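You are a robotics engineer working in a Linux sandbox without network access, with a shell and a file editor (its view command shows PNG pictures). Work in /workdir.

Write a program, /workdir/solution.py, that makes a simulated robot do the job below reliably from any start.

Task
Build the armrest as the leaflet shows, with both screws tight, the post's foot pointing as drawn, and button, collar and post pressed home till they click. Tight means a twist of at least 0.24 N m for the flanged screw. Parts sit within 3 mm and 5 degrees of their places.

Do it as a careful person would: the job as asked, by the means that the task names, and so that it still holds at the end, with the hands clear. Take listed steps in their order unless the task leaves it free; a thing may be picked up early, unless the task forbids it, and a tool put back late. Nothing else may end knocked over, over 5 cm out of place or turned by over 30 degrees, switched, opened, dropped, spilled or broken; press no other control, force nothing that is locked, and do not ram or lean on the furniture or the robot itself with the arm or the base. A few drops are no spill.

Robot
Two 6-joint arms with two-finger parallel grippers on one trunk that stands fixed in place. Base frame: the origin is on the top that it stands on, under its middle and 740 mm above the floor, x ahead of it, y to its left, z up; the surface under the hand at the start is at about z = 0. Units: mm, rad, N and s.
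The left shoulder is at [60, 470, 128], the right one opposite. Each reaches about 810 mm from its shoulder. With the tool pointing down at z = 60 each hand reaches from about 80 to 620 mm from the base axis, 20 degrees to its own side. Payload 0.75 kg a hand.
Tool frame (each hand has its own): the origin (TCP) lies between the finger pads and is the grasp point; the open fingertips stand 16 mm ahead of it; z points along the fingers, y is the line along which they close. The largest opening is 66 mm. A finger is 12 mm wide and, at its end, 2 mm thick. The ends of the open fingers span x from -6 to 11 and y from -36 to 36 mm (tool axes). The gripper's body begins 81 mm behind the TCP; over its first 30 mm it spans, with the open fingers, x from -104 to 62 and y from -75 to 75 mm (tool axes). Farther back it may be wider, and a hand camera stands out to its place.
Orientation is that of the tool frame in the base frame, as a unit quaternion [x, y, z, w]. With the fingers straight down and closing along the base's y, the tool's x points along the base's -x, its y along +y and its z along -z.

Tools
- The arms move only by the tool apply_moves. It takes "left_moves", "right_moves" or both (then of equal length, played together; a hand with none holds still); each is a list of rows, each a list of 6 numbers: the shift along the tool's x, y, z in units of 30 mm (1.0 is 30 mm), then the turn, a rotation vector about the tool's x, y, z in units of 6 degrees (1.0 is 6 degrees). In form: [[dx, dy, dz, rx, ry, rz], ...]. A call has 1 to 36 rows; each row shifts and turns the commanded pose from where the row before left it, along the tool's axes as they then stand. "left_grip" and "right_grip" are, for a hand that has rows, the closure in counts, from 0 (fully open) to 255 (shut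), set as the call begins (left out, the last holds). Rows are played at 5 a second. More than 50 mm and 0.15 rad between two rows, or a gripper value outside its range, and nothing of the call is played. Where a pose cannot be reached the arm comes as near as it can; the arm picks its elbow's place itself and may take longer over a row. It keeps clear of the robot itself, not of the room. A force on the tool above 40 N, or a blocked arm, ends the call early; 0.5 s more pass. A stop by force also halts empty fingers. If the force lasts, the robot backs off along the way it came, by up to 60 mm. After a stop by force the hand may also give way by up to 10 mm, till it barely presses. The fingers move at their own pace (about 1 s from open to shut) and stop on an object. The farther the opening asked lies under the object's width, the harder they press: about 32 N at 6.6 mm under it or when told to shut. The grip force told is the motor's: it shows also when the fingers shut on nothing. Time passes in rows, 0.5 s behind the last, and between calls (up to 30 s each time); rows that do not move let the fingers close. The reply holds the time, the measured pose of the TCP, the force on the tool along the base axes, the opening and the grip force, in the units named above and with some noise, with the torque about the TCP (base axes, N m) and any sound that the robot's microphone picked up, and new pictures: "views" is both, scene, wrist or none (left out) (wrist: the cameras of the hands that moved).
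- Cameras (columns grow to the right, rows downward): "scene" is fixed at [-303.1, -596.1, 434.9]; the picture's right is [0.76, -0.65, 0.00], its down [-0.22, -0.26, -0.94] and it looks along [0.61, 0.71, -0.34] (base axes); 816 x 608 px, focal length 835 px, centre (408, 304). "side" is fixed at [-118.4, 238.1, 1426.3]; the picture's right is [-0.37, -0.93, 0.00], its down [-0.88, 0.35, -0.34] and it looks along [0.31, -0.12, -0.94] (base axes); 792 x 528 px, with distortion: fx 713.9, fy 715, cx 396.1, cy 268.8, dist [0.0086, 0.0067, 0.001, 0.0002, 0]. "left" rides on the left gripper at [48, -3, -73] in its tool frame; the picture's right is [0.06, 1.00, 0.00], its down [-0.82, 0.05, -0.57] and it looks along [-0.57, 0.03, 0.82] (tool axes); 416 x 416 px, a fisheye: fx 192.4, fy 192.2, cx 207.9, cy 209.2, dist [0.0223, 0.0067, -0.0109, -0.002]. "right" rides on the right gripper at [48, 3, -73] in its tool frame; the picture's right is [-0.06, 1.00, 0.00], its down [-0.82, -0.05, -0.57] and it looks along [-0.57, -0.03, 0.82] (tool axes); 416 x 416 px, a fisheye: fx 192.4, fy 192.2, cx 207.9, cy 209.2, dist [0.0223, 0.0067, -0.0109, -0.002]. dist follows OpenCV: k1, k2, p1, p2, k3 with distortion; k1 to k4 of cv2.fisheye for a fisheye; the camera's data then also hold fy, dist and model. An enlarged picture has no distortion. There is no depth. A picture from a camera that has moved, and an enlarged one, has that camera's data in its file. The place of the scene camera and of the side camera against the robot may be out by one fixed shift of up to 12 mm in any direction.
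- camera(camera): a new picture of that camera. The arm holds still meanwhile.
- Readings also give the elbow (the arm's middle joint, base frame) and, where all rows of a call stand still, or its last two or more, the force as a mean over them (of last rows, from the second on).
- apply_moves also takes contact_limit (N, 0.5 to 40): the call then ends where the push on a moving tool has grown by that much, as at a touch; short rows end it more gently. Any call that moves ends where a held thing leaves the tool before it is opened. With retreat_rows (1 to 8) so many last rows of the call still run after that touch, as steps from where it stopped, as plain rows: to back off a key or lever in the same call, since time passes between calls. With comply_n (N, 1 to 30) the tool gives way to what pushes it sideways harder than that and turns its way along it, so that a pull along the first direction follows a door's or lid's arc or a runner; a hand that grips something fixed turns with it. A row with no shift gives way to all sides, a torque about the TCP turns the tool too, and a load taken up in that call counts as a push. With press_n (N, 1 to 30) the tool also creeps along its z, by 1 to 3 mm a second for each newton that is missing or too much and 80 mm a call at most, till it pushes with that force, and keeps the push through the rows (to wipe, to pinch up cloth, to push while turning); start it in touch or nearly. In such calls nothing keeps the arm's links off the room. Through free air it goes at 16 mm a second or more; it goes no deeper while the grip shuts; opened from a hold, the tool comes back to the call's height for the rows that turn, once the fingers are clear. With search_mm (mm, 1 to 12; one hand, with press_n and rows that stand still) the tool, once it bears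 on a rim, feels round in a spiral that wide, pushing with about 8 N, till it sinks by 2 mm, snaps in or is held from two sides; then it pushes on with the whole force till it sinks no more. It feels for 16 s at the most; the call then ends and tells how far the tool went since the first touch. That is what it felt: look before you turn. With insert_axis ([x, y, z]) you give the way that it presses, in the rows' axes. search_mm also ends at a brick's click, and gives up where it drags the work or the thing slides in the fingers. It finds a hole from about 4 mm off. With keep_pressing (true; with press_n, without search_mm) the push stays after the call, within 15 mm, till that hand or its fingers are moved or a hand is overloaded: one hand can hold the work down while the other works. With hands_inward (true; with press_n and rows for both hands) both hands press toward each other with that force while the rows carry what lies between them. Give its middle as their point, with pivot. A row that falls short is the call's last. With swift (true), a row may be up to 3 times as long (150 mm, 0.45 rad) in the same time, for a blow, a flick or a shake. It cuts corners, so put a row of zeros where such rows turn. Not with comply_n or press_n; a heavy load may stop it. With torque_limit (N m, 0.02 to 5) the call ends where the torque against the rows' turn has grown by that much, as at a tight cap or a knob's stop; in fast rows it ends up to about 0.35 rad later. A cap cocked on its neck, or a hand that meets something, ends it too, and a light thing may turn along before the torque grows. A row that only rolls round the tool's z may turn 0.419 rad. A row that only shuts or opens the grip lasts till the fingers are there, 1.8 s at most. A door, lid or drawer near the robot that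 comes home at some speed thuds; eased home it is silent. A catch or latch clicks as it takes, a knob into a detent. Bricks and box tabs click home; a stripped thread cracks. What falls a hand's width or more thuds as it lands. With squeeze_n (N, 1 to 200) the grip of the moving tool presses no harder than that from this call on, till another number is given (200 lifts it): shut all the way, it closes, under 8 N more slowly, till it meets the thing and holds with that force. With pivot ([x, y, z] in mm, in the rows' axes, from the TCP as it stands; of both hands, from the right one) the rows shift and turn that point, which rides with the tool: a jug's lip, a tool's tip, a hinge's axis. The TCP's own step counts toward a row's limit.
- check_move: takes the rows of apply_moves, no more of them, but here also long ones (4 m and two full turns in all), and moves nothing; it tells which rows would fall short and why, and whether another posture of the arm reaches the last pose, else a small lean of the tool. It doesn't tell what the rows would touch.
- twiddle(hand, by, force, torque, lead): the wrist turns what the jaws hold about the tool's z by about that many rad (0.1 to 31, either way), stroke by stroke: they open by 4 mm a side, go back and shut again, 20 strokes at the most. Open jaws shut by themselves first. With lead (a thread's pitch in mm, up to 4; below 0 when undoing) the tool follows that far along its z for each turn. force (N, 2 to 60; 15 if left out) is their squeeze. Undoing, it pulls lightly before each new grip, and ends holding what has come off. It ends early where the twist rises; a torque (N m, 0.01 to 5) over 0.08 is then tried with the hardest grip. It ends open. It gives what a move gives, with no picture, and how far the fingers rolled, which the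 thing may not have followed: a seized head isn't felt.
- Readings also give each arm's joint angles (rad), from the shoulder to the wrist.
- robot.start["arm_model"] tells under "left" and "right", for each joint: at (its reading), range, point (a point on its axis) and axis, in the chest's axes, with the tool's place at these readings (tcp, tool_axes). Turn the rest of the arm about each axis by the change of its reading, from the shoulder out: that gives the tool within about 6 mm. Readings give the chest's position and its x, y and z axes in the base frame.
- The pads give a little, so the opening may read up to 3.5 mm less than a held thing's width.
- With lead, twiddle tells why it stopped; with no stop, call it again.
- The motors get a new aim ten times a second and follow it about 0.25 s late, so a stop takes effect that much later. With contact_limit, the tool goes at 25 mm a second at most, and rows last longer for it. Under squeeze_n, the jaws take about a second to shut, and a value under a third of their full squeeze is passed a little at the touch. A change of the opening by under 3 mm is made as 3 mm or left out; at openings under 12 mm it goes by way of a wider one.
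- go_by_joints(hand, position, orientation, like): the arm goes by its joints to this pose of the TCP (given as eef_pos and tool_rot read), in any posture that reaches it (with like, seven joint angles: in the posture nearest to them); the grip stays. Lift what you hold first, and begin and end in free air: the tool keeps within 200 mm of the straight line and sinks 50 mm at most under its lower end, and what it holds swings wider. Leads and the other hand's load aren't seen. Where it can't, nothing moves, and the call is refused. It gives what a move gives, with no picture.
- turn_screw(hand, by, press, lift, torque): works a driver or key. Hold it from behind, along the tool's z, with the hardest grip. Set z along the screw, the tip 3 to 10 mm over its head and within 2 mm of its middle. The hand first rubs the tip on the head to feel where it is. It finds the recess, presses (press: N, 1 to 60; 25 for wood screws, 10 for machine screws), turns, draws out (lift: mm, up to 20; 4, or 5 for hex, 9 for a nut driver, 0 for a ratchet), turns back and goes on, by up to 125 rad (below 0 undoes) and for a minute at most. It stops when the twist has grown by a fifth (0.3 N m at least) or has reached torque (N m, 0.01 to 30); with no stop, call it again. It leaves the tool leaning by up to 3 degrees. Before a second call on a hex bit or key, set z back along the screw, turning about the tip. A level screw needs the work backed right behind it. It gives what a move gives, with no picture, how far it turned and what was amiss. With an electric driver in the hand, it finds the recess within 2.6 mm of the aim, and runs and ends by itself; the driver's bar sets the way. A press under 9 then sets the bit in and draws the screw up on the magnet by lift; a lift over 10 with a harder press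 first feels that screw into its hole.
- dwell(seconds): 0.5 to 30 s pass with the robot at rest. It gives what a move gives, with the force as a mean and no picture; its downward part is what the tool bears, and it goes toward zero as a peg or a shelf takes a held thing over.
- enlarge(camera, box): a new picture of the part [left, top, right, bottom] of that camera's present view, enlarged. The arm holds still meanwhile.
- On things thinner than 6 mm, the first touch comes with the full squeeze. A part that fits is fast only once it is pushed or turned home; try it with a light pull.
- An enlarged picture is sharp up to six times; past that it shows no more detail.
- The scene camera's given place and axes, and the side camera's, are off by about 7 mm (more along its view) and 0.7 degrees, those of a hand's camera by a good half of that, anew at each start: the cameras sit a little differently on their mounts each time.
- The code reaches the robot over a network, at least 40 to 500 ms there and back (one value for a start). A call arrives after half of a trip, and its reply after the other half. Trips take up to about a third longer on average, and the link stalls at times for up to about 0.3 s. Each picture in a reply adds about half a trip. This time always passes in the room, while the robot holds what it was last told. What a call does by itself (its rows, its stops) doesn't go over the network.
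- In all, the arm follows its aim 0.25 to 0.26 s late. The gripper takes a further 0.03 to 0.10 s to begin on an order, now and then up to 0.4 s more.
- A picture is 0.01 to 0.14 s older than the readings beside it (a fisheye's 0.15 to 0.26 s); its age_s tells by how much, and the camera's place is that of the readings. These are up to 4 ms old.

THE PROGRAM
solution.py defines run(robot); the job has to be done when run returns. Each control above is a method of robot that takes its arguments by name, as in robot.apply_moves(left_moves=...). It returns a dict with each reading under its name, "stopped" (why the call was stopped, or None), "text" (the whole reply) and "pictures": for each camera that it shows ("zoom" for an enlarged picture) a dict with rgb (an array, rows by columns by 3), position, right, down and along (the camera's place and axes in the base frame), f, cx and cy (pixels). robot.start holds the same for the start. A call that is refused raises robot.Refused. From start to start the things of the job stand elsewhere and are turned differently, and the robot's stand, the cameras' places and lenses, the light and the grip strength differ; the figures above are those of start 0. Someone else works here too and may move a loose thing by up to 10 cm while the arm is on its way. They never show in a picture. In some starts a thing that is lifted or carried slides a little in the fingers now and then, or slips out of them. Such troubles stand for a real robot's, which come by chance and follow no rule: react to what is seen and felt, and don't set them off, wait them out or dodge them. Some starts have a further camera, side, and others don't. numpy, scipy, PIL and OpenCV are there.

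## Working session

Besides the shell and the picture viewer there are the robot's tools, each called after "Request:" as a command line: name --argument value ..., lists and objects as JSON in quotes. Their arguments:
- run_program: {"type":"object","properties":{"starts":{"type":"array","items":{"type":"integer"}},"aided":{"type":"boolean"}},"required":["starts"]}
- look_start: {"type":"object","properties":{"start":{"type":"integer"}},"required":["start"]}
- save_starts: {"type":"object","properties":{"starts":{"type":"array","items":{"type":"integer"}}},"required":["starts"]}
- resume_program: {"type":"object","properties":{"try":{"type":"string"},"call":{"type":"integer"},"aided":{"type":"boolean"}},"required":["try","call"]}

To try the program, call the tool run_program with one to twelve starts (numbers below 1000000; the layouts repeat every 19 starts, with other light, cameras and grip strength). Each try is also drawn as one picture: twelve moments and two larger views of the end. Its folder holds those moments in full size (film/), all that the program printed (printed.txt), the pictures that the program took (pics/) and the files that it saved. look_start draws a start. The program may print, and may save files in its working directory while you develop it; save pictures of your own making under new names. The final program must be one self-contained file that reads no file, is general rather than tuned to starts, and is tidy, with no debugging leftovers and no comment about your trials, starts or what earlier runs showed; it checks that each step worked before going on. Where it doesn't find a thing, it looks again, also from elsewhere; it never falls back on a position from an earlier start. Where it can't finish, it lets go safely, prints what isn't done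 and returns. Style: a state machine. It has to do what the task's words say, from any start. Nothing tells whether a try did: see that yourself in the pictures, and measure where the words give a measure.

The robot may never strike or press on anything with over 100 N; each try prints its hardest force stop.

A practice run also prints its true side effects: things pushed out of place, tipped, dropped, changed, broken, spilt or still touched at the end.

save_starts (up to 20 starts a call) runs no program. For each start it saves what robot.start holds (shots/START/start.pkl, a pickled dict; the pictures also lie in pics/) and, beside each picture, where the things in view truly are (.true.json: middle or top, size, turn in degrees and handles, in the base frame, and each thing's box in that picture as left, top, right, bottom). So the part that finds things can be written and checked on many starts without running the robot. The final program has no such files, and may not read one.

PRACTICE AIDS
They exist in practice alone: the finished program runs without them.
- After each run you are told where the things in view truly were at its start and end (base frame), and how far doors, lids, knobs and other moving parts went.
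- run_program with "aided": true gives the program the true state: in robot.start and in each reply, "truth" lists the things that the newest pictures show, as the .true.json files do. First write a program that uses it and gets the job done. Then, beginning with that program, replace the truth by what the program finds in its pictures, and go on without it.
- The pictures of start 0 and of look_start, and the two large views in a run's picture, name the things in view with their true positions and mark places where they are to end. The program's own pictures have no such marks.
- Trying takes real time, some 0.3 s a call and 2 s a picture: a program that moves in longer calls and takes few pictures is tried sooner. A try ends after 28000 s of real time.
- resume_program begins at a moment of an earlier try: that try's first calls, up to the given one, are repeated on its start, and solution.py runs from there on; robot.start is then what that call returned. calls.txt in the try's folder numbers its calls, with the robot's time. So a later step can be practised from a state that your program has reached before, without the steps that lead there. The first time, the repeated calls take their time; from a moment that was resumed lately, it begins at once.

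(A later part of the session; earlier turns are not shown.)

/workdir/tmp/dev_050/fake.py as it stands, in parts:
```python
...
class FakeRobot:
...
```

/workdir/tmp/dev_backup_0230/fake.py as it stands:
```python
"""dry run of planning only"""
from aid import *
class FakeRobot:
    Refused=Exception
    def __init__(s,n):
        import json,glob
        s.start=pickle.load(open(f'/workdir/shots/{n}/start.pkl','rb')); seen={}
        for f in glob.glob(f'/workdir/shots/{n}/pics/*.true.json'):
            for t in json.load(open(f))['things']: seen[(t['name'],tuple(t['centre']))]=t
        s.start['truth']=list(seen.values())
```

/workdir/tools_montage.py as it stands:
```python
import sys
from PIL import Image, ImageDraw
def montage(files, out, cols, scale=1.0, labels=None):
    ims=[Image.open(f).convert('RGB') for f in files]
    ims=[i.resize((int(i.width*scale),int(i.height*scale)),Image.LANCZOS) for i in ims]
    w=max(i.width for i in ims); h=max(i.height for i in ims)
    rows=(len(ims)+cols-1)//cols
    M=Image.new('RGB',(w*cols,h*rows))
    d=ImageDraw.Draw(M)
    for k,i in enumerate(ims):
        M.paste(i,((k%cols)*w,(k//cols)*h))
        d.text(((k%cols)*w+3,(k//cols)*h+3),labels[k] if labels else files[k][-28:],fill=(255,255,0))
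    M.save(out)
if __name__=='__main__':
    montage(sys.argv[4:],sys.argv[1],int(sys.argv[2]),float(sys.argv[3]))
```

```bash
cd /workdir; cat dev/m_hand.py
```

```text
from m_kin import *
from m_shapes import *


# ---------------------------------------------------------------------------
# One arm: where its tool truly is, and moving it there against the joints' friction
# ---------------------------------------------------------------------------
class Trouble(Exception):
    """A step did not work."""


class Overdue(Exception):
    """The job has taken too long to go on with."""


class Stopped(Trouble):
    """The robot ended a move early."""


class Calibration:
    """Maps joint readings to the tool's true pose, learnt from sightings of the jig.

    Unknowns: joint offsets, sag of three joints, shift and turn of the base, twist of the tool."""
    PRIOR = np.r_[np.radians([1, 1.5, 1.5, 3, 3, 4]), np.radians([0.4, 0.4, 0.8]), 15, 15, 3, math.radians(1),
                  1.5, 1, 1, np.radians([0.5, 0.5, 1])]
    UNEXPLAINED = np.diag(np.r_[0.5, 0.5, 0.5, np.radians([0.15, 0.15, 0.15])] ** 2)

    def __init__(self, chain):
        self.chain = chain
        self.x = np.zeros(len(self.PRIOR))
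        self.cov = np.diag(self.PRIOR ** 2)
        self.sightings = []
        self.rest = (np.zeros(6), np.zeros(6))      # joints and unexplained twist of the last sighting

    def loads(self, q):
        """Rough weight moments on shoulder, elbow and wrist pitch, each up to about 1."""
        fore = math.sin(q[1] + q[2])
        hand = math.cos(q[1] + q[2]) * math.cos(q[3]) * math.sin(q[4]) + fore * math.cos(q[4])
        pitch = math.cos(q[1] + q[2]) * math.sin(q[4]) + fore * math.cos(q[3]) * math.cos(q[4])
        loads = np.zeros((6, 3))
        loads[1, 0] = 0.55 * math.sin(q[1] + self.chain.crank) + 0.35 * fore + 0.1 * hand
        loads[2, 1] = 0.8 * fore + 0.2 * hand
        loads[4, 2] = pitch
        return loads

    def bend(self, q):
        return self.x[:6] + self.loads(q) @ self.x[6:9]

    def ends(self):
        return pose(self.x[9:12], rot_z(self.x[12])), pose(self.x[13:16], rot(self.x[16:19]))

    def modelled(self, q):
        base, tool = self.ends()
        return base @ self.chain.forward(q + self.bend(q)) @ tool

    def leftover(self, q):
        return self.rest[1] * math.exp(-np.linalg.norm(q - self.rest[0]) / 0.6)

    def forward(self, q):
        return nudged(self.modelled(q), self.leftover(q))

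    def inverse(self, T, near, margin=0.02):
        base, tool = self.ends()
        q = near
        for _ in range(3):
            bent = self.chain.inverse(inv(base) @ nudged(T, -self.leftover(q)) @ inv(tool), near + self.bend(near), -0.12)
            if bent is None:
                return None
            q = bent - self.bend(q)
        return q if self.chain.allows(q, margin) else None

    def slopes(self, q):
        T, J = self.modelled(q), self.chain.jacobian(q + self.bend(q))
        tool = np.kron(np.eye(2), T[:3, :3])
        return np.c_[J, J @ self.loads(q), np.eye(6)[:, :3], np.r_[cross(EZ, T[:3, 3]), EZ], tool]

    def doubt(self, q):
        """Covariance of the tool's pose."""
        A = self.slopes(q)
        return A @ self.cov @ A.T + 2 * self.UNEXPLAINED

    def learn(self, q, T, cov):
        """Takes in that the tool was seen at T with these readings."""
        self.sightings = [s for s in self.sightings if np.abs(s[0] - q).max() > 0.04][-50:] + [(q.copy(), T, cov)]
        for _ in range(3):
            H = np.diag(self.PRIOR ** -2.0)
            g = -H @ self.x
            for joints, seen, noise in self.sightings:
                A, r = self.slopes(joints), gap(seen, self.modelled(joints))
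                W = np.linalg.inv(noise + self.UNEXPLAINED)
                W = W / max(1, math.sqrt(r @ W @ r) / 4) if len(self.sightings) > 3 else W
                H, g = H + A.T @ W @ A, g + A.T @ W @ r
            self.x = self.x + np.linalg.solve(H, g)
        self.cov = np.linalg.inv(H)
        self.rest = (q.copy(), self.UNEXPLAINED @ np.linalg.solve(self.UNEXPLAINED + cov, gap(T, self.modelled(q))))


class Hand:
    FRICTION = vec(1.5, 2, 2, 3, 5, 3.5) * 1e-3       # how far an aim leads a sliding joint
    DRAG = vec(0, 26, 5, 0, 0, 0) * 1e-3              # how much farther under its full weight
    SAG = vec(0, 34, 4, 0, 0, 0) * 1e-3               # how far that weight pulls it off its aim
    JERK = vec(1.3, 2.5, 3, 3.5, 3.5, 3) * 1e-3       # how unevenly a joint breaks loose
    STIFFNESS = vec(100, 340, 380, 65, 90, 15) * 1e3  # N mm per rad
    OPEN = 66.0

    def __init__(self, cell, side):
        self.cell, self.side = cell, side
        start = cell.robot.start
        self.chain = Chain(start["arm_model"][side], vec(*start["chest position"]).round())
        self.calibration = Calibration(self.chain)
        self.read(start)
        self.aim = self.q.copy()            # the commanded joint angles
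        self.adrift = True                  # whether the robot's own aim may differ from them
        self.bias = np.zeros(6)             # what has been learnt beyond SAG
        self.roughness = np.ones(6)         # and as a factor on the friction
        self.mount = inv(self.chain.forward(self.q)) @ View(start["pictures"][side]).told
        self.told_mount = self.mount.copy()
        self.views = []                     # pictures taken since the last move
        self.held = None                    # the thing in the fingers
        self.hold = None                    # its pose in the tool's frame
        self.felt = False                   # whether a touch has told its height in the fingers
        self.source = None                  # the stance in which it was taken
        self.mishaps = collections.Counter()    # what speaks against grasps that have gone wrong

    # -- readings ----------------------------------------------------------
    def read(self, reply):
        self.readings = list(reply[self.side + "_joint angles"])
        q = np.array(self.readings)[Chain.JOINTS] * self.chain.signs
        told = pose(reply[self.side + "_eef_pos"], Rotation.from_quat(reply[self.side + "_tool_rot"]).as_matrix())
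        J, weights = self.chain.jacobian(q), vec(0.15, 0.15, 0.15, 1e-3, 1e-3, 1e-3) ** -2
        H = (J.T * weights) @ J + np.eye(6) / 6e-4 ** 2
        self.q = q + np.linalg.solve(H, (J.T * weights) @ gap(told, self.chain.forward(q)))
        self.opening = reply[self.side + "_gripper_width"]
        self.squeeze = reply[self.side + "_gripper_force"]
        self.force = vec(*reply.get(self.side + "_mean force", reply[self.side + "_force"]))
        self.torque = vec(*reply[self.side + "_wrist_torque"])

    @property
    def T(self):
        return self.calibration.forward(self.q)

    @property
    def touching(self):
        return self.force[2] > 7

    def joints_for(self, T, near=None, margin=0.02):
        return self.calibration.inverse(T, self.q if near is None else near, margin)

    def balls(self, opening):
        """Balls that fill the gripper and its load, in the tool's frame."""
        balls = hand_balls(int(round(opening)))
        if self.held:
            points = apply(self.hold, self.held.kind.points)
            balls = np.r_[balls, np.c_[points, np.ones(len(points))]]
        return balls

    # -- moving ------------------------------------------------------------
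    def closure(self, opening):
        return int(np.clip(round(255 * (1 - opening / self.OPEN)), 0, 255))

    def band(self, q):
        """Middle and half width of the range of aims, less the readings, in which the joints stay put."""
        weight = self.calibration.loads(q).sum(1)
        return self.bias - self.SAG * weight, self.roughness * (self.FRICTION + self.DRAG * np.abs(weight))

    def aim_for(self, q, way):
        """The aim that brings the joints to rest at q, coming from below (way 1) or from above (way -1)."""
        lead, friction = self.band(q)
        return q + lead + way * friction

    def way(self):
        """Where in their bands the joints stand: -1 and 1 are the edges."""
        lead, friction = self.band(self.q)
        return (self.aim - self.q - lead) / friction

    def send(self, aims, opening=None, free=True, **options):
        """Commands these joint angles, a row each. `free` says that the tool touches nothing."""
        if opening is not None:
            options[self.side + "_grip"] = self.closure(opening)
        before, aims = self.q, self.bridged(aims)
        self.views = []
        for first in range(0, len(aims), 36):
            poses = [self.chain.forward(aim) for aim in [self.aim] + aims[first:first + 36]]
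            steps = [inv(a) @ b for a, b in zip(poses, poses[1:])]
            rows = [np.r_[step[:3, 3] / 30, np.degrees(rotvec(step[:3, :3])) / 6].round(7).tolist() for step in steps]
            reply = self.cell.call("apply_moves", **{self.side + "_moves": rows}, **options)
            self.aim = aims[first + len(rows) - 1].copy()
            short = any("out of reach" in key for key in reply)
            if reply["stopped"] or short:
                self.aim, self.adrift = self.q.copy(), True
                if short:
                    self.take_aim()
                raise Stopped(f"the {self.side} hand was stopped: {reply['stopped'] or 'out of reach'}")
        if free and not self.touching:
            last = aims[-1] - aims[-4] if len(aims) > 3 else self.q - before
            sliding = (np.abs(self.q - before) > 3e-3) & (np.abs(last) > 1e-3)
            way = self.way()
            expected = np.where(sliding, np.sign(last), np.clip(way, -1, 1))
            self.bias += (0.65 if len(aims) > 5 else 0.45) * (way - expected) * self.band(self.q)[1]
            self.roughness = np.clip(self.roughness + 0.1 * np.clip((way - expected) * expected, -1, 1), 0.6, 1.7)

    def take_aim(self):
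        """Rows are relative, so after a stop the robot is told once where to stand."""
        if self.adrift:
            aim, T = self.q.copy(), self.chain.forward(self.q)
            self.cell.call("go_by_joints", hand=self.side, position=T[:3, 3].tolist(), like=self.readings,
                           orientation=Rotation.from_matrix(T[:3, :3]).as_quat().tolist())
            self.aim, self.adrift, self.views = aim, False, []

    def glide(self, path, pace=40.0, **options):
        """Runs through joint angles at `pace` mm a row at the most, easing in and out."""
        points = [self.q] + list(path)
        steps = [np.zeros(6)] + [b - a for a, b in zip(points, points[1:])]
        poses = [self.chain.forward(q) for q in points]
        lengths = [0.0]
        for a, b, step in zip(poses, poses[1:], steps[1:]):
            far, turn = apart(a, b)
            lengths.append(lengths[-1] + max(far / pace, turn / min(7.5, 0.4 * pace), np.abs(step).max() / 0.2, 1e-6))
        count = max(1, math.ceil(lengths[-1] + min(2.0, lengths[-1])))
        speeds = np.minimum(1, 0.36 * np.minimum(np.arange(count) + 1.5, count - np.arange(count)))
        marks = np.cumsum(speeds) / speeds.sum() * lengths[-1]
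        aims, way, last = [], np.clip(self.way(), -1, 1), self.q
        for q in np.array([np.interp(marks, lengths, column) for column in np.array(points).T]).T:
            way = np.clip(way + 5 * (q - last) / self.band(q)[1], -1, 1)
            aims.append(self.aim_for(q, way))
            last = q
        self.send(aims, **options)

    def bridged(self, aims):
        """The aims with rows put in where a step would be too long, or would cut a corner at the straight wrist."""
        out, last = [], self.aim
        for aim in aims:
            step = aim - last
            far, turn = apart(self.chain.forward(last), self.chain.forward(aim))
            count = max(far / 47, turn / (8.2 if np.abs(step[:5]).max() > 1e-9 else 23.6), 1e-6)
            if last[4] * aim[4] < 0.02:
                count = max(count, math.sqrt(abs(step[4]) * np.abs(step[:4]).max() / 0.003))
            out += list(np.linspace(last, aim, math.ceil(count) + 1)[1:])
            last = aim
        return out

    def line(self, T, start=None):
        """Joint angles along the straight way to a pose, or None."""
        q = self.q if start is None else start
        origin = self.calibration.forward(q)
        d = gap(T, origin)
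        count = math.ceil(max(np.linalg.norm(d[:3]) / 15, np.linalg.norm(d[3:]) / 0.1, 1e-6))
        path = []
        for k in range(count):
            following = self.joints_for(nudged(origin, d * (k + 1) / count), q)
            if following is None or np.abs(following - q).max() > 0.6:
                return None
            q = following
            path.append(q)
        return path

    def move(self, T, pace=12.0, **options):
        path = self.line(T)
        if path is None:
            raise Trouble(f"the {self.side} hand cannot move there in a line")
        self.glide(path, pace, **options)

    def back_off(self, distance):
        """Draws the tool back along its fingers, or lifts it where the arm cannot do that."""
        paths = (self.line(self.T @ pose(-share * distance * EZ)) for share in (1, 0.6))
        self.glide(next((path for path in paths if path), [self.sunk(-distance, TIP)]), 10)

    def pause(self, rows=1, **options):
        self.send([self.aim] * rows, free=False, **options)

    def step_joints(self, change, rows=1, **options):
        """A small change of some joints, with their friction taken up first."""
        goal = self.aim_for(self.q + change, np.sign(change))
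        goal = np.where(change > 0, np.maximum(goal, self.aim + change / 2), np.minimum(goal, self.aim + change / 2))
        goal = np.where(change == 0, self.aim, goal)
        self.send([goal - change * k / rows for k in reversed(range(rows))], **options)

    def sunk(self, depth, point, q=None):
        """The joints after the shoulder alone has lowered a point of the tool by this much."""
        q = (self.q if q is None else q).copy()
        height = apply(self.calibration.forward(q), point)[2] - depth
        for _ in range(2):
            where = apply(self.calibration.forward(q), point)
            q[1] += (where[2] - height) / ((where - self.chain.shoulder) @ rot_z(q[0])[:, 0])
        return q

    def over(self, T, point, height):
        """The pose from which the shoulder alone lowers the tool onto T."""
        q = self.joints_for(T)
        if q is None:
            raise Trouble(f"the {self.side} hand cannot reach that far")
        return self.calibration.forward(self.sunk(-height, point, q))

    def settle(self, T, point, across, degrees, height=0.0, within=1.5, tries=8):
        """Edges about till a point of the tool, `height` over its goal, would sink onto the goal."""
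        allowed = np.r_[across, across, within, np.radians(np.ones(3) * degrees)]
        for attempt in range(tries + 1):
            above = apply(self.T, point)[2] - apply(T, point)[2]
            landing = self.calibration.forward(self.sunk(above, point))
            error = gap(T @ pose(point), landing @ pose(point))
            error[2] = max(height - above, 2.5) if self.touching else height - above
            error /= allowed
            worst = max(math.hypot(*error[:2]), *np.abs(error[2:]))
            if worst < 1 or attempt == tries:
                return worst
            J = self.slopes(self.q, point)
            J[[0, 1, 3, 4, 5]] -= np.outer(J[[0, 1, 3, 4, 5], 1], J[2] / J[2, 1])
            J /= allowed[:, None]
            best = (np.inf, None)
            for chosen in (np.flatnonzero([n >> j & 1 for j in range(6)]) for n in range(1, 64)):
                A = J[:, chosen]
                change = np.linalg.solve(A.T @ A + np.eye(len(chosen)) * 100, A.T @ error)
                cost = ((error - A @ change) ** 2).sum() + 0.35 * ((A * self.JERK[chosen]) ** 2).sum()
                if cost < best[0]:
                    best = (cost, chosen, change)
            change = np.zeros(6)
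            change[best[1]] = best[2]
            self.step_joints(change, rows=2 if np.abs(change).max() > 0.012 else 1)

    def lower(self, height, point, force=6.0, tries=6):
        """Sinks a point of the tool to a height, or till the push is `force`; tells how much is left."""
        for _ in range(tries):
            left = apply(self.T, point)[2] - height
            if left < 0.5 or self.force[2] > force:
                break
            change = self.sunk(max(left, 1.5), point) - self.q
            self.step_joints(change, rows=math.ceil(left / 4), free=False)
        return apply(self.T, point)[2] - height

    def rise(self, height, point):
        """Lifts a point of the tool at least to a height."""
        for _ in range(4):
            left = height - apply(self.T, point)[2]
            if left > 0:
                self.step_joints(self.sunk(-left - 2, point) - self.q, rows=math.ceil(left / 8), free=False)

    def slopes(self, q, point):
        """The Jacobian of a point of the tool."""
        J = self.chain.jacobian(q + self.calibration.bend(q))
        J[:3] += cross(J[3:].T, self.calibration.forward(q)[:3, :3] @ point).T
        return J

    def bearing(self, q, way, point, force):
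        """The aim for a point of the tool to push down with this force at these joint angles."""
        way = np.where(np.arange(6) == 1, 1, way)
        return self.aim_for(q, way) - force * self.slopes(q, point)[2] / self.STIFFNESS

    def push(self, point, force):
        """One step toward the reading of a point of the tool that pushes straight down with this force."""
        felt = self.slopes(self.q, np.zeros(3)).T @ np.r_[self.force, 1e3 * self.torque]
        goal = self.aim + 0.55 * (felt - force * self.slopes(self.q, point)[2]) / self.STIFFNESS
        self.send([goal], free=False)

    def rub(self, point, radius):
        """Circles a point of the tool that bears on something, so that it can slip into a mouth."""
        used = vec(1, 0, 0.6, 1, 1, 0)
        inverse = used[:, None] * np.linalg.pinv(self.slopes(self.q, point)[:3] * used, rcond=0.05)
        changes = [inverse @ (radius * math.cos(a), radius * math.sin(a), 0) for a in np.arange(10) * math.pi / 4]
        friction = self.band(self.q)[1]
        aims = [self.aim + change + np.clip(3 * change, -friction, friction) for change in changes]
        self.send(aims + [self.aim], free=False)

    def relax(self):
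        self.send([self.aim_for(self.q, 0)], free=False)

    # -- seeing ------------------------------------------------------------
    def picture(self, point=None, radius=None):
        """A picture of the hand's camera: all that it sees, or a ball round a point."""
        if point is None:
            view = View(self.cell.call("camera", camera=self.side)["pictures"][self.side])
        else:
            wide = self.cell.lens[self.side]
            wide.T = self.T @ self.mount
            far = np.linalg.norm(point - wide.T[:3, 3])
            half = np.clip(wide.f * math.atan2(radius, far), wide.width / 12, wide.width / 3.4)
            middle = np.clip(wide.project(point) + 0.5, half, wide.width - half)
            box = np.r_[middle - half, middle + half].tolist()
            view = View(self.cell.call("enlarge", camera=self.side, box=box)["pictures"]["zoom"])
        self.mask_fingers(view)
        self.views.append(view)
        self.refresh()
        return view

    def refresh(self):
        for view in self.views:
            view.T = self.T @ self.mount

    def mask_fingers(self, view, grow=0.8):
        view.T = self.mount.copy()
        view.unmasked = view.valid.copy()
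        mask = np.zeros_like(view.valid)
        corners = np.r_[FINGER_OUTLINE, FINGER_OUTLINE[:1]]
        outline = np.concatenate([np.linspace(a, b, 8) for a, b in zip(corners, corners[1:])])
        for s in (1, -1):
            pixels = view.project(TIP + (outline + (0, self.opening / 2, 0)) * (1, s, 1))
            cv2.fillPoly(mask, [np.clip(pixels, -2e4, 2e4).round().astype(np.int32)], 1)
        size = 2 * math.ceil(grow * view.f / 90) + 3
        rays = view.rays(np.stack(np.meshgrid(np.arange(view.width), np.arange(view.height)), -1))
        view.valid[(cv2.dilate(mask, np.ones((size, size), np.uint8)) > 0) | (rays[..., 2] < -0.15 * rays[..., 0])] = 0

    def calibrate_mount(self):
        """Finds where the camera sits from how it sees the open fingertips."""
        view = self.picture(apply(self.T, (3, 0, 10)), 52)
        masked, view.valid, view.T = view.valid, view.unmasked, self.told_mount
        fingers, best = finger_shape(self.opening), Fit(np.eye(4))
        for depth in np.arange(-15, 16, 2.5):
            start = search_shape(view, fingers, pose(depth * self.told_mount[:3, 2]), 45, blur=2.5)[1]
            fit = fit_shape([view], fingers, pose(start[:3, 3]), spread(6, 0.3), reach=(10, 6, 3, 2), centre=np.eye(4))
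            best = max(best, fit, key=lambda f: f.share - 0.2 * f.rms)
        view.valid, view._edge_maps = masked, {}
        if best.share > 0.92:
            self.mount = inv(best.T) @ self.told_mount
        self.views.remove(view)
        return best
```

```bash
cd /workdir; R=runs/051_start27/pics; python tools_montage.py tmp/m.jpg 4 0.8 $R/000_left.png $R/002_zoom.png $R/004_left.png $R/005_zoom.png $R/000_right.png $R/008_zoom.png $R/010_right.png $R/011_zoom.png; python -c "
from PIL import Image
print(Image.open('/workdir/tmp/m.jpg').size)"; sed -n 1,40p runs/051_start27/calls.txt; cat runs/051_start27/printed.txt | head -30
```

```text
(1328, 664)
1 1.6 s apply_moves
2 2.0 s enlarge
3 3.5 s apply_moves
4 4.0 s camera
5 4.6 s enlarge
6 6.1 s apply_moves
7 6.5 s enlarge
8 8.1 s apply_moves
9 8.6 s camera
10 9.2 s enlarge
11 10.8 s go_by_joints
12 13.0 s apply_moves
13 14.3 s go_by_joints
14 18.1 s apply_moves
15 19.3 s apply_moves
16 19.7 s camera
17 20.3 s enlarge
18 23.4 s apply_moves
19 24.5 s apply_moves
20 24.9 s camera
21 25.6 s enlarge
22 29.7 s apply_moves
23 32.9 s apply_moves
24 34.0 s apply_moves
25 34.5 s camera
26 35.1 s enlarge
27 38.2 s apply_moves
28 39.3 s apply_moves
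29 39.7 s camera
30 40.4 s enlarge
31 61.1 s apply_moves
32 62.2 s apply_moves
33 62.6 s camera
34 63.3 s enlarge
35 68.1 s apply_moves
36 69.3 s apply_moves
37 69.7 s camera
38 70.4 s enlarge
39 75.7 s apply_moves
40 76.9 s apply_moves
laying the parts within reach: no hand can take the post as it lies
laying the plate over the studs: the left hand was stopped: stopped in row 6 (left hand): the held thing left the tool; the commanded pose is now the measured one
laying the plate over the studs: the left hand was stopped: stopped in row 6 (left hand): the held thing left the tool; the commanded pose is now the measured one
laying the plate over the studs: the plate does not go in
laying the plate over the studs: the plate does not go in
setting the sleeve over the studs: the pad's studs are not to be seen
setting the sleeve over the studs: the pad's studs are not to be seen
setting the sleeve over the studs: the sleeve does not go in
setting the sleeve over the studs: the sleeve does not go in
setting the screws in: the screw does not go in
setting the screws in: the screw does not go in
setting the screws in: the screw is not in its place
setting the screws in: the screw does not go in
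setting the screws in: the right hand was stopped: stopped in row 20 (right hand): the held thing left the tool; the commanded pose is now the measured one
setting the screws in: the screw does not go in
freeing the right hand: the right hand was stopped: stopped in row 26 (right hand): the held thing left the tool; the commanded pose is now the measured one
setting the screws in: the right hand was stopped: stopped in row 8 (right hand): the force on the tool passed its limit at 41 N (the readings are from after the stop); the commanded pose is now the measured one
setting the screws in: the screw does not go in
setting the screws in: the screw is not in its place
setting the screws in: the screw could not be taken
setting the screws in: the screw could not be taken
```

View /workdir/tmp/m.jpg

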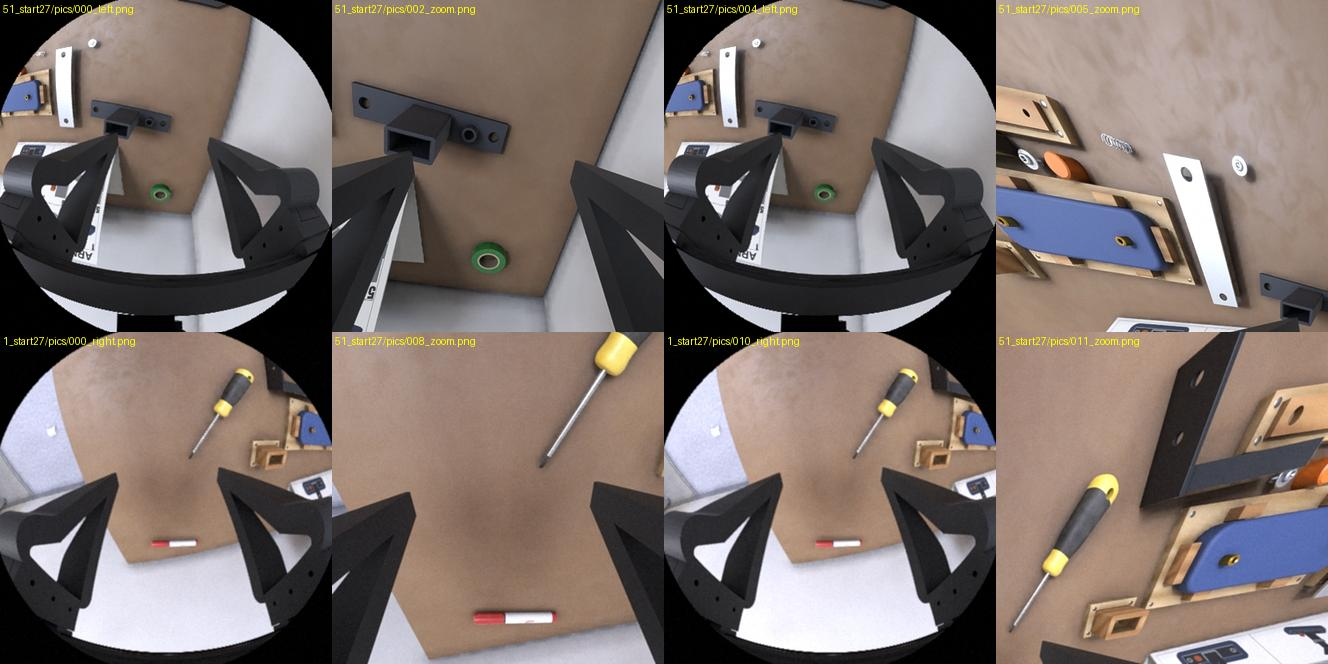

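```bash
cd /workdir; cat dev/fake.py; cat dev/fl.py; cat tmp/t75.py; ls shots; cat runs/051_start27/pics/000_left.json | head -50 | tr -d '\n ' ; echo; cat runs/051_start27/pics/000_right.json | tr -d '\n '
```

```text
"""dry run of planning only"""
from aid import *
import json,glob
class FakeRobot:
    Refused=Exception
    def __init__(s,n):
        s.start=pickle.load(open(f'/workdir/shots/{n}/start.pkl','rb')); seen={}
        for f in glob.glob(f'/workdir/shots/{n}/pics/*.true.json'):
            for t in json.load(open(f))['things']: seen[(t['name'],tuple(t['centre']))]=t
        s.start['truth']=list(seen.values())
def fake_job(n):
    r=FakeRobot(n); c=Job(r); screws=list(c.screws)
    for t in r.start['truth']:
        p=vec(*t['centre']); R=about(EZ,t['yaw'])
        if t['name']=='leaflet': c.leaflet.T=pose((p[0],p[1],0),about(EZ,t['yaw']+90))@pose((-96.5,0,0))
        elif t['name']=='cross screwdriver': c.driver.T=driver_pose(t)
        elif t['name']=='arm pad': c.jig=pose(p*(1,1,0)); c.pad.T=c.jig.copy()
        elif t['name']=='arm post':
            fs=[f for f in glob.glob('/workdir/tmp/big_*.pkl') if int(f.split('start')[-1][:-4])%19==n%19]
            if fs:
                M=pickle.load(open('/workdir/runs/'+fs[0].split('big_')[1][:-4]+'/survey.pkl','rb'))['M']
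                c.post.T=inv(M)@dict(pickle.load(open(fs[0],'rb')))['post']
            else:
                R=about(EZ,304 if n==0 else t['yaw'])@about(EY,-88.5); c.post.T=pose(p-R@POST.middle,R)
        elif t['name'] in NAMES:
            kind=NAMES[t['name']]; th=screws.pop() if kind is SCREW else [x for x in c.things if x.kind is kind][0]
            rest=min(kind.rests,key=lambda T:abs(angle(T[:3,2],EZ)-t['tilt']))
            th.T=pose((p[0],p[1],min(LEVELS,key=lambda l:abs(l-t['foot_top_z'][0]))),R)@rest
    return c
"""loads fits.pkl of a run with its pictures"""
import sys; sys.path.insert(0,'/workdir/dev')
from aid import *
from util import *
import glob,re
def loadfits(run):
    d=(f'/workdir/runs/{run}' if os.path.isdir(f'/workdir/runs/{run}') else sorted(glob.glob(f'/workdir/runs/{run}*'))[0]).rstrip('/'); F=[]; f=open(d+'/fits.pkl','rb')
    while True:
        try: F.append(pickle.load(f))
        except Exception: break
    pics=sorted(glob.glob(d+'/pics/*.png'),key=lambda p:int(os.path.basename(p).split('_')[0])); pics=[p for p in pics if not os.path.basename(p).startswith('000')]
    calls=[int(l.split()[0]) for l in open(d+'/calls.txt') if l.split()[-1] in('camera','enlarge')]
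    m=dict(zip(calls[::-1],pics[::-1]))
    for r in F: r['paths']=[m.get(int(v[0].split('_')[0])) if v[0] else None for v in r['views']]; r['run']=os.path.basename(d)
    return F
def views_of(r):
    V=[]
    for p,(fn,T,valid) in zip(r['paths'],r['views']):
        v=View(loadpic(p)); v.T=T; v.valid=np.unpackbits(valid)[:v.valid.size].reshape(v.valid.shape); V.append(v)
    return sorted(V,key=lambda v:v.f)
JS=jig_shape()
def others_of(r): return [(KINDS[k].shape,T,1.0) for k,T in r['things']]+[(JS,r['jig'],-0.6)]
def err_of(r,T):
    p=apply(T,KINDS[r['kind']].middle)
    if not r['truth'] or r['shift0'] is None: return None
    return min((p-apply(r['shift0'],t['centre']) for t in r['truth']),key=np.linalg.norm)
import sys; sys.path.insert(0,'/workdir/dev')
from fl import *
def load(run,ck):
    c=pickle.load(open(f'/workdir/runs/{run}/ck_{ck}.pkl','rb'))
    c.jig_shape,c.wall_shape,c.jig_spots=jig_shape(),wall_shape(),jig_spots_shape()
    for t in c.things: t.kind=KINDS[t.kind.name]
    return c
if __name__=='__main__':
    c=load('050_start1',804); F=loadfits('050_start1/')
    r=[r for r in F if r['n']==837][-1]; c.post.T=r['fit'][0]
    h=c.hands[1]; c.hands[0].q=c.hands[0].joints_for(c.PARKED['left'],Planner.POSTURE)
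    L=c.leaves(c.post); take=c.best_take(c.post,c.post.T,c.offers(L)); print(take.q.round(2).tolist(),take.cost)
    h.q=np.array([1.23, 1.0, 0.6, 0.12, 1.32, -0.35]); h.held=c.post; h.hold=inv(take.grasp.tool); h.aim=h.q+(0,-.064,-.015,0,0,0)
    path=Planner(c,h).route(L[h][take.grasp].lifted,20)
    def send(aims,**k):
        for a in aims[:12]: print((a-h.q).round(3).tolist(),fmt(h.calibration.forward(a)[:3,3]))
    h.send=send; h.glide(path,28); print([b.round(3).tolist() for b in h.band(h.q)])
0
1
10
11
12
13
14
15
16
17
18
19
2
20
21
22
23
24
25
26
27
28
29
3
30
31
32
33
34
35
36
37
4
5
6
7
8
9
{"position":[341.8,444.8,346.2],"right":[-0.0606,0.9982,-0.0001],"down":[0.8229,0.0501,0.566],"along":[0.5649,0.0343,-0.8245],"f":192.4,"cx":207.9,"cy":209.2,"fy":192.2,"dist":[0.0223,0.0067,-0.0109,-0.002],"model":"fisheye","age_s":0.201}
{"position":[348.0,-466.8,278.0],"right":[0.0545,0.9985,-0.0054],"down":[0.823,-0.0419,0.5664],"along":[0.5654,-0.0354,-0.8241],"f":192.4,"cx":207.9,"cy":209.2,"fy":192.2,"dist":[0.0223,0.0067,-0.0109,-0.002],"model":"fisheye","age_s":0.223}
```

Request:
save_starts --starts '[27]'

```text
shots/27: start.pkl, pics/000_scene.true.json, pics/000_right.true.json, pics/000_left.true.json, pics/000_side.true.json
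```

```bash
cd /workdir; cat > tmp/t90.py <<'EOF'
import sys; sys.path.insert(0,'/workdir/dev')
from fake import *
for n in range(38):
    r=FakeRobot(n); s=r.start
    pad=[t for t in s['truth'] if t['name']=='arm pad']
    print(n,n%19,s['left_eef_pos'],s['right_eef_pos'],list(s['pictures']),pad and pad[0]['centre'],s['left_tool_rot'],s['right_tool_rot'])
EOF
python tmp/t90.py; cat dev/util.py
```

```text
0 0 [315.2, 163.0, 255.0] [320.9, -149.3, 230.7] ['scene', 'right', 'left', 'side'] [345.0, 35.0, 31.0] [0.001, 1.0, 0.004, -0.003] [-0.001, 1.0, -0.002, -0.004]
1 1 [338.2, 106.5, 228.9] [358.2, -216.6, 230.6] ['scene', 'right', 'left', 'side'] [395.0, 35.0, 31.0] [0.001, 1.0, 0.006, -0.004] [0.0, 1.0, -0.004, -0.004]
2 2 [343.4, 86.8, 229.1] [324.4, -142.8, 258.9] ['scene', 'right', 'left', 'side'] [395.0, -15.0, 31.0] [0.001, 1.0, 0.005, -0.004] [-0.001, 1.0, -0.004, -0.003]
3 3 [335.0, 114.9, 229.3] [319.7, -152.5, 230.8] ['scene', 'right', 'left', 'side'] [395.0, 35.0, 31.0] [0.001, 1.0, 0.005, -0.004] [0.0, 1.0, -0.004, -0.002]
4 4 [361.2, 299.3, 275.1] [352.3, -35.5, 228.0] ['scene', 'right', 'left', 'side'] [295.0, -15.0, 31.0] [0.0, 1.0, 0.003, -0.004] [-0.001, 1.0, -0.005, -0.004]
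5 5 [338.0, 107.1, 229.7] [322.3, -146.5, 268.2] ['scene', 'right', 'left', 'side'] [395.0, -15.0, 31.0] [0.001, 1.0, 0.004, -0.004] [-0.002, 1.0, -0.003, -0.003]
6 6 [342.1, 91.5, 229.2] [325.3, -140.4, 230.1] ['scene', 'right', 'left', 'side'] [395.0, -15.0, 31.0] [0.001, 1.0, 0.005, -0.004] [-0.001, 1.0, -0.004, -0.003]
7 7 [324.2, 142.9, 265.7] [308.5, -174.6, 278.7] ['scene', 'right', 'left', 'side'] [395.0, -15.0, 31.0] [0.001, 1.0, 0.003, -0.004] [0.0, 1.0, -0.003, -0.003]
8 8 [280.1, 311.8, 326.2] [289.5, -29.0, 253.9] ['scene', 'right', 'left', 'side'] [395.0, -15.0, 31.0] [0.0, 1.0, 0.003, -0.003] [0.0, 1.0, -0.003, 0.0]
9 9 [306.1, 179.1, 252.7] [342.3, -91.6, 229.0] ['scene', 'right', 'left', 'side'] [345.0, 85.0, 31.0] [0.0, 1.0, 0.004, -0.003] [0.0, 1.0, -0.006, -0.004]
10 10 [329.9, 130.4, 265.5] [316.1, -160.4, 284.7] ['scene', 'right', 'left', 'side'] [395.0, -15.0, 31.0] [0.001, 1.0, 0.004, -0.003] [-0.001, 1.0, -0.005, -0.003]
11 11 [283.2, 62.9, 275.0] [316.1, -160.8, 253.4] ['scene', 'right', 'left', 'side'] [395.0, -15.0, 31.0] [0.001, 1.0, 0.006, -0.003] [-0.001, 1.0, -0.004, -0.003]
12 12 [317.8, 156.9, 229.9] [328.5, -130.7, 273.0] ['scene', 'right', 'left', 'side'] [395.0, -15.0, 31.0] [0.001, 1.0, 0.004, -0.003] [-0.001, 1.0, -0.003, -0.004]
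13 13 [325.4, 141.2, 229.8] [329.0, -130.9, 229.7] ['scene', 'right', 'left', 'side'] [395.0, -15.0, 31.0] [0.001, 1.0, 0.004, -0.004] [0.0, 1.0, -0.005, -0.004]
14 14 [364.2, 206.5, 230.8] [346.9, -71.5, 228.4] ['scene', 'right', 'left', 'side'] [345.0, 35.0, 31.0] [0.001, 1.0, 0.003, -0.004] [0.0, 1.0, -0.006, -0.004]
15 15 [317.3, 157.6, 229.9] [341.4, -93.3, 229.2] ['scene', 'right', 'left', 'side'] [395.0, 35.0, 31.0] [0.001, 1.0, 0.004, -0.004] [0.0, 1.0, -0.005, -0.004]
16 16 [338.1, 106.7, 230.1] [316.4, -159.4, 272.0] ['scene', 'right', 'left', 'side'] [345.0, 35.0, 31.0] [0.0, 1.0, 0.005, -0.003] [0.0, 1.0, -0.004, -0.002]
17 17 [323.8, 143.7, 261.4] [326.3, -138.9, 230.3] ['scene', 'right', 'left', 'side'] [345.0, 35.0, 31.0] [0.001, 1.0, 0.005, -0.004] [-0.001, 1.0, -0.003, -0.003]
18 18 [324.1, 144.3, 279.9] [317.0, -158.1, 230.6] ['scene', 'right', 'left', 'side'] [395.0, -15.0, 31.0] [0.001, 1.0, 0.005, -0.004] [0.0, 1.0, -0.004, -0.003]
19 0 [321.4, 149.4, 231.0] [332.0, -122.0, 230.0] ['scene', 'right', 'left', 'side'] [345.0, 35.0, 31.0] [0.0, 1.0, 0.004, -0.003] [0.001, 1.0, -0.004, -0.003]
20 1 [273.0, 99.2, 283.7] [316.4, -159.4, 230.1] ['scene', 'right', 'left', 'side'] [395.0, 35.0, 31.0] [0.001, 1.0, 0.006, -0.003] [0.0, 1.0, -0.004, -0.004]
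21 2 [336.5, 111.2, 229.8] [322.7, -146.3, 230.1] ['scene', 'right', 'left', 'side'] [395.0, -15.0, 31.0] [0.001, 1.0, 0.005, -0.004] [-0.001, 1.0, -0.004, -0.003]
22 3 [325.6, 140.3, 250.0] [313.4, -166.1, 269.6] ['scene', 'right', 'left', 'side'] [395.0, 35.0, 31.0] [0.0, 1.0, 0.005, -0.004] [-0.001, 1.0, -0.003, -0.003]
23 4 [321.8, 268.1, 278.3] [281.6, -70.5, 254.6] ['scene', 'right', 'left', 'side'] [295.0, -15.0, 31.0] [0.001, 1.0, 0.003, -0.002] [0.0, 1.0, -0.004, -0.004]
24 5 [277.3, 86.5, 273.0] [362.5, -208.4, 230.5] ['scene', 'right', 'left', 'side'] [395.0, -15.0, 31.0] [0.001, 1.0, 0.005, -0.003] [-0.001, 1.0, -0.003, -0.005]
25 6 [329.6, 129.2, 229.3] [322.2, -148.2, 280.7] ['scene', 'right', 'left', 'side'] [395.0, -15.0, 31.0] [0.001, 1.0, 0.004, -0.003] [0.0, 1.0, -0.004, -0.003]
26 7 [331.0, 127.3, 230.0] [307.8, -176.2, 270.6] ['scene', 'right', 'left', 'side'] [395.0, -15.0, 31.0] [0.001, 1.0, 0.005, -0.003] [0.0, 1.0, -0.004, -0.003]
27 8 [388.4, 447.3, 272.3] [395.8, -469.9, 204.6] ['scene', 'right', 'left', 'side'] [] [0.0, 1.0, 0.0, -0.005] [-0.003, 1.0, -0.002, -0.004]
28 9 [361.7, 211.2, 230.8] [338.6, -105.4, 253.2] ['scene', 'right', 'left', 'side'] [345.0, 85.0, 31.0] [0.0, 1.0, 0.004, -0.004] [-0.001, 1.0, -0.005, -0.004]
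29 10 [341.9, 94.5, 254.8] [312.8, -167.2, 284.3] ['scene', 'right', 'left', 'side'] [395.0, -15.0, 31.0] [0.001, 1.0, 0.005, -0.003] [-0.002, 1.0, -0.004, -0.003]
30 11 [347.4, 69.3, 228.9] [304.8, -181.4, 290.0] ['scene', 'right', 'left', 'side'] [395.0, -15.0, 31.0] [0.001, 1.0, 0.006, -0.004] [-0.001, 1.0, -0.004, -0.003]
31 12 [305.9, 178.9, 253.7] [328.6, -130.2, 230.1] ['scene', 'right', 'left', 'side'] [395.0, -15.0, 31.0] [0.001, 1.0, 0.004, -0.003] [-0.001, 1.0, -0.004, -0.004]
32 13 [336.0, 114.3, 264.2] [300.7, -187.0, 254.8] ['scene', 'right', 'left', 'side'] [395.0, -15.0, 31.0] [0.0, 1.0, 0.005, -0.004] [0.0, 1.0, -0.004, -0.003]
33 14 [287.2, 207.7, 300.6] [351.3, -43.8, 228.1] ['scene', 'right', 'left', 'side'] [345.0, 35.0, 31.0] [0.002, 1.0, 0.002, -0.003] [-0.001, 1.0, -0.006, -0.004]
34 15 [315.7, 160.7, 230.4] [275.9, -89.3, 281.4] ['scene', 'right', 'left', 'side'] [395.0, 35.0, 31.0] [0.001, 1.0, 0.004, -0.003] [-0.001, 1.0, -0.005, -0.003]
35 16 [325.5, 141.3, 259.1] [328.4, -133.5, 230.2] ['scene', 'right', 'left', 'side'] [345.0, 35.0, 31.0] [0.001, 1.0, 0.004, -0.003] [-0.001, 1.0, -0.004, -0.003]
36 17 [313.3, 165.4, 230.7] [334.1, -116.8, 229.6] ['scene', 'right', 'left', 'side'] [345.0, 35.0, 31.0] [0.001, 1.0, 0.004, -0.003] [-0.001, 1.0, -0.005, -0.003]
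37 18 [341.0, 97.6, 229.2] [319.4, -153.9, 230.8] ['scene', 'right', 'left', 'side'] [395.0, -15.0, 31.0] [0.001, 1.0, 0.005, -0.003] [0.0, 1.0, -0.004, -0.003]
import sys, pickle, json, glob, time
sys.path.insert(0,'/workdir/dev')
from m_vision import *
from PIL import Image, ImageDraw
def loadlog(run):
    return pickle.load(open(glob.glob(f'/workdir/runs/{run}*/log.pkl')[0],'rb'))
def loadpic(png):
    d=json.load(open(png[:-4]+'.json')); d['rgb']=np.array(Image.open(png).convert('RGB')); return d
def ortho(views,x0,x1,y0,y1,z,s=3,grid=10):
    xs=np.arange(x1,x0,-1/s); ys=np.arange(y1,y0,-1/s)
    P=np.stack(list(np.meshgrid(xs,ys,indexing='ij'))+[np.full((len(xs),len(ys)),float(z))],-1)
    out=np.zeros(P.shape[:2]+(3,),np.uint8)
    for v in views:
        u=v.project(P); m=v.shows(u); out[m]=sample(v.rgb,u)[m]
    if grid:
        for x in range(int(np.ceil(x0/grid))*grid,int(x1),grid):
            r=int(round((x1-x)*s)); out[r:r+1,::3]=(255,0,0) if x%50==0 else (0,0,0)
            if x%20==0: cv2.putText(out,str(x),(0,r),0,0.35,(255,255,0))
        for y in range(int(np.ceil(y0/grid))*grid,int(y1),grid):
            r=int(round((y1-y)*s)); out[::3,r:r+1]=(255,0,0) if y%50==0 else (0,0,0)
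            if y%20==0: cv2.putText(out,str(y),(r-8,10),0,0.35,(255,255,0))
    return out
def overlay(v,items,others=(),k=1,col=(0,255,0)):
    im=cv2.resize(v.rgb,None,fx=k,fy=k,interpolation=cv2.INTER_CUBIC)
    for sh,T in items:
        P=seen_edges(v,sh,T,[(s,t,-0.4) for s,t in items if s is not sh or t is not T]+list(others))[0]
        for u in v.project(apply(T,P)):
            cv2.circle(im,(int(round(((u[0]+.5)*k-.5)*16)),int(round(((u[1]+.5)*k-.5)*16))),10,col,-1,cv2.LINE_AA,4)
    return im
def tile(ims,cols,path):
    h=max(i.shape[0] for i in ims); w=max(i.shape[1] for i in ims); rows=(len(ims)+cols-1)//cols
    M=np.zeros((rows*h,cols*w,3),np.uint8)
    for k,i in enumerate(ims):
        if i.ndim==2: i=np.dstack([i]*3)
        M[k//cols*h:k//cols*h+i.shape[0],k%cols*w:k%cols*w+i.shape[1]]=i
    Image.fromarray(M).save(path)
```

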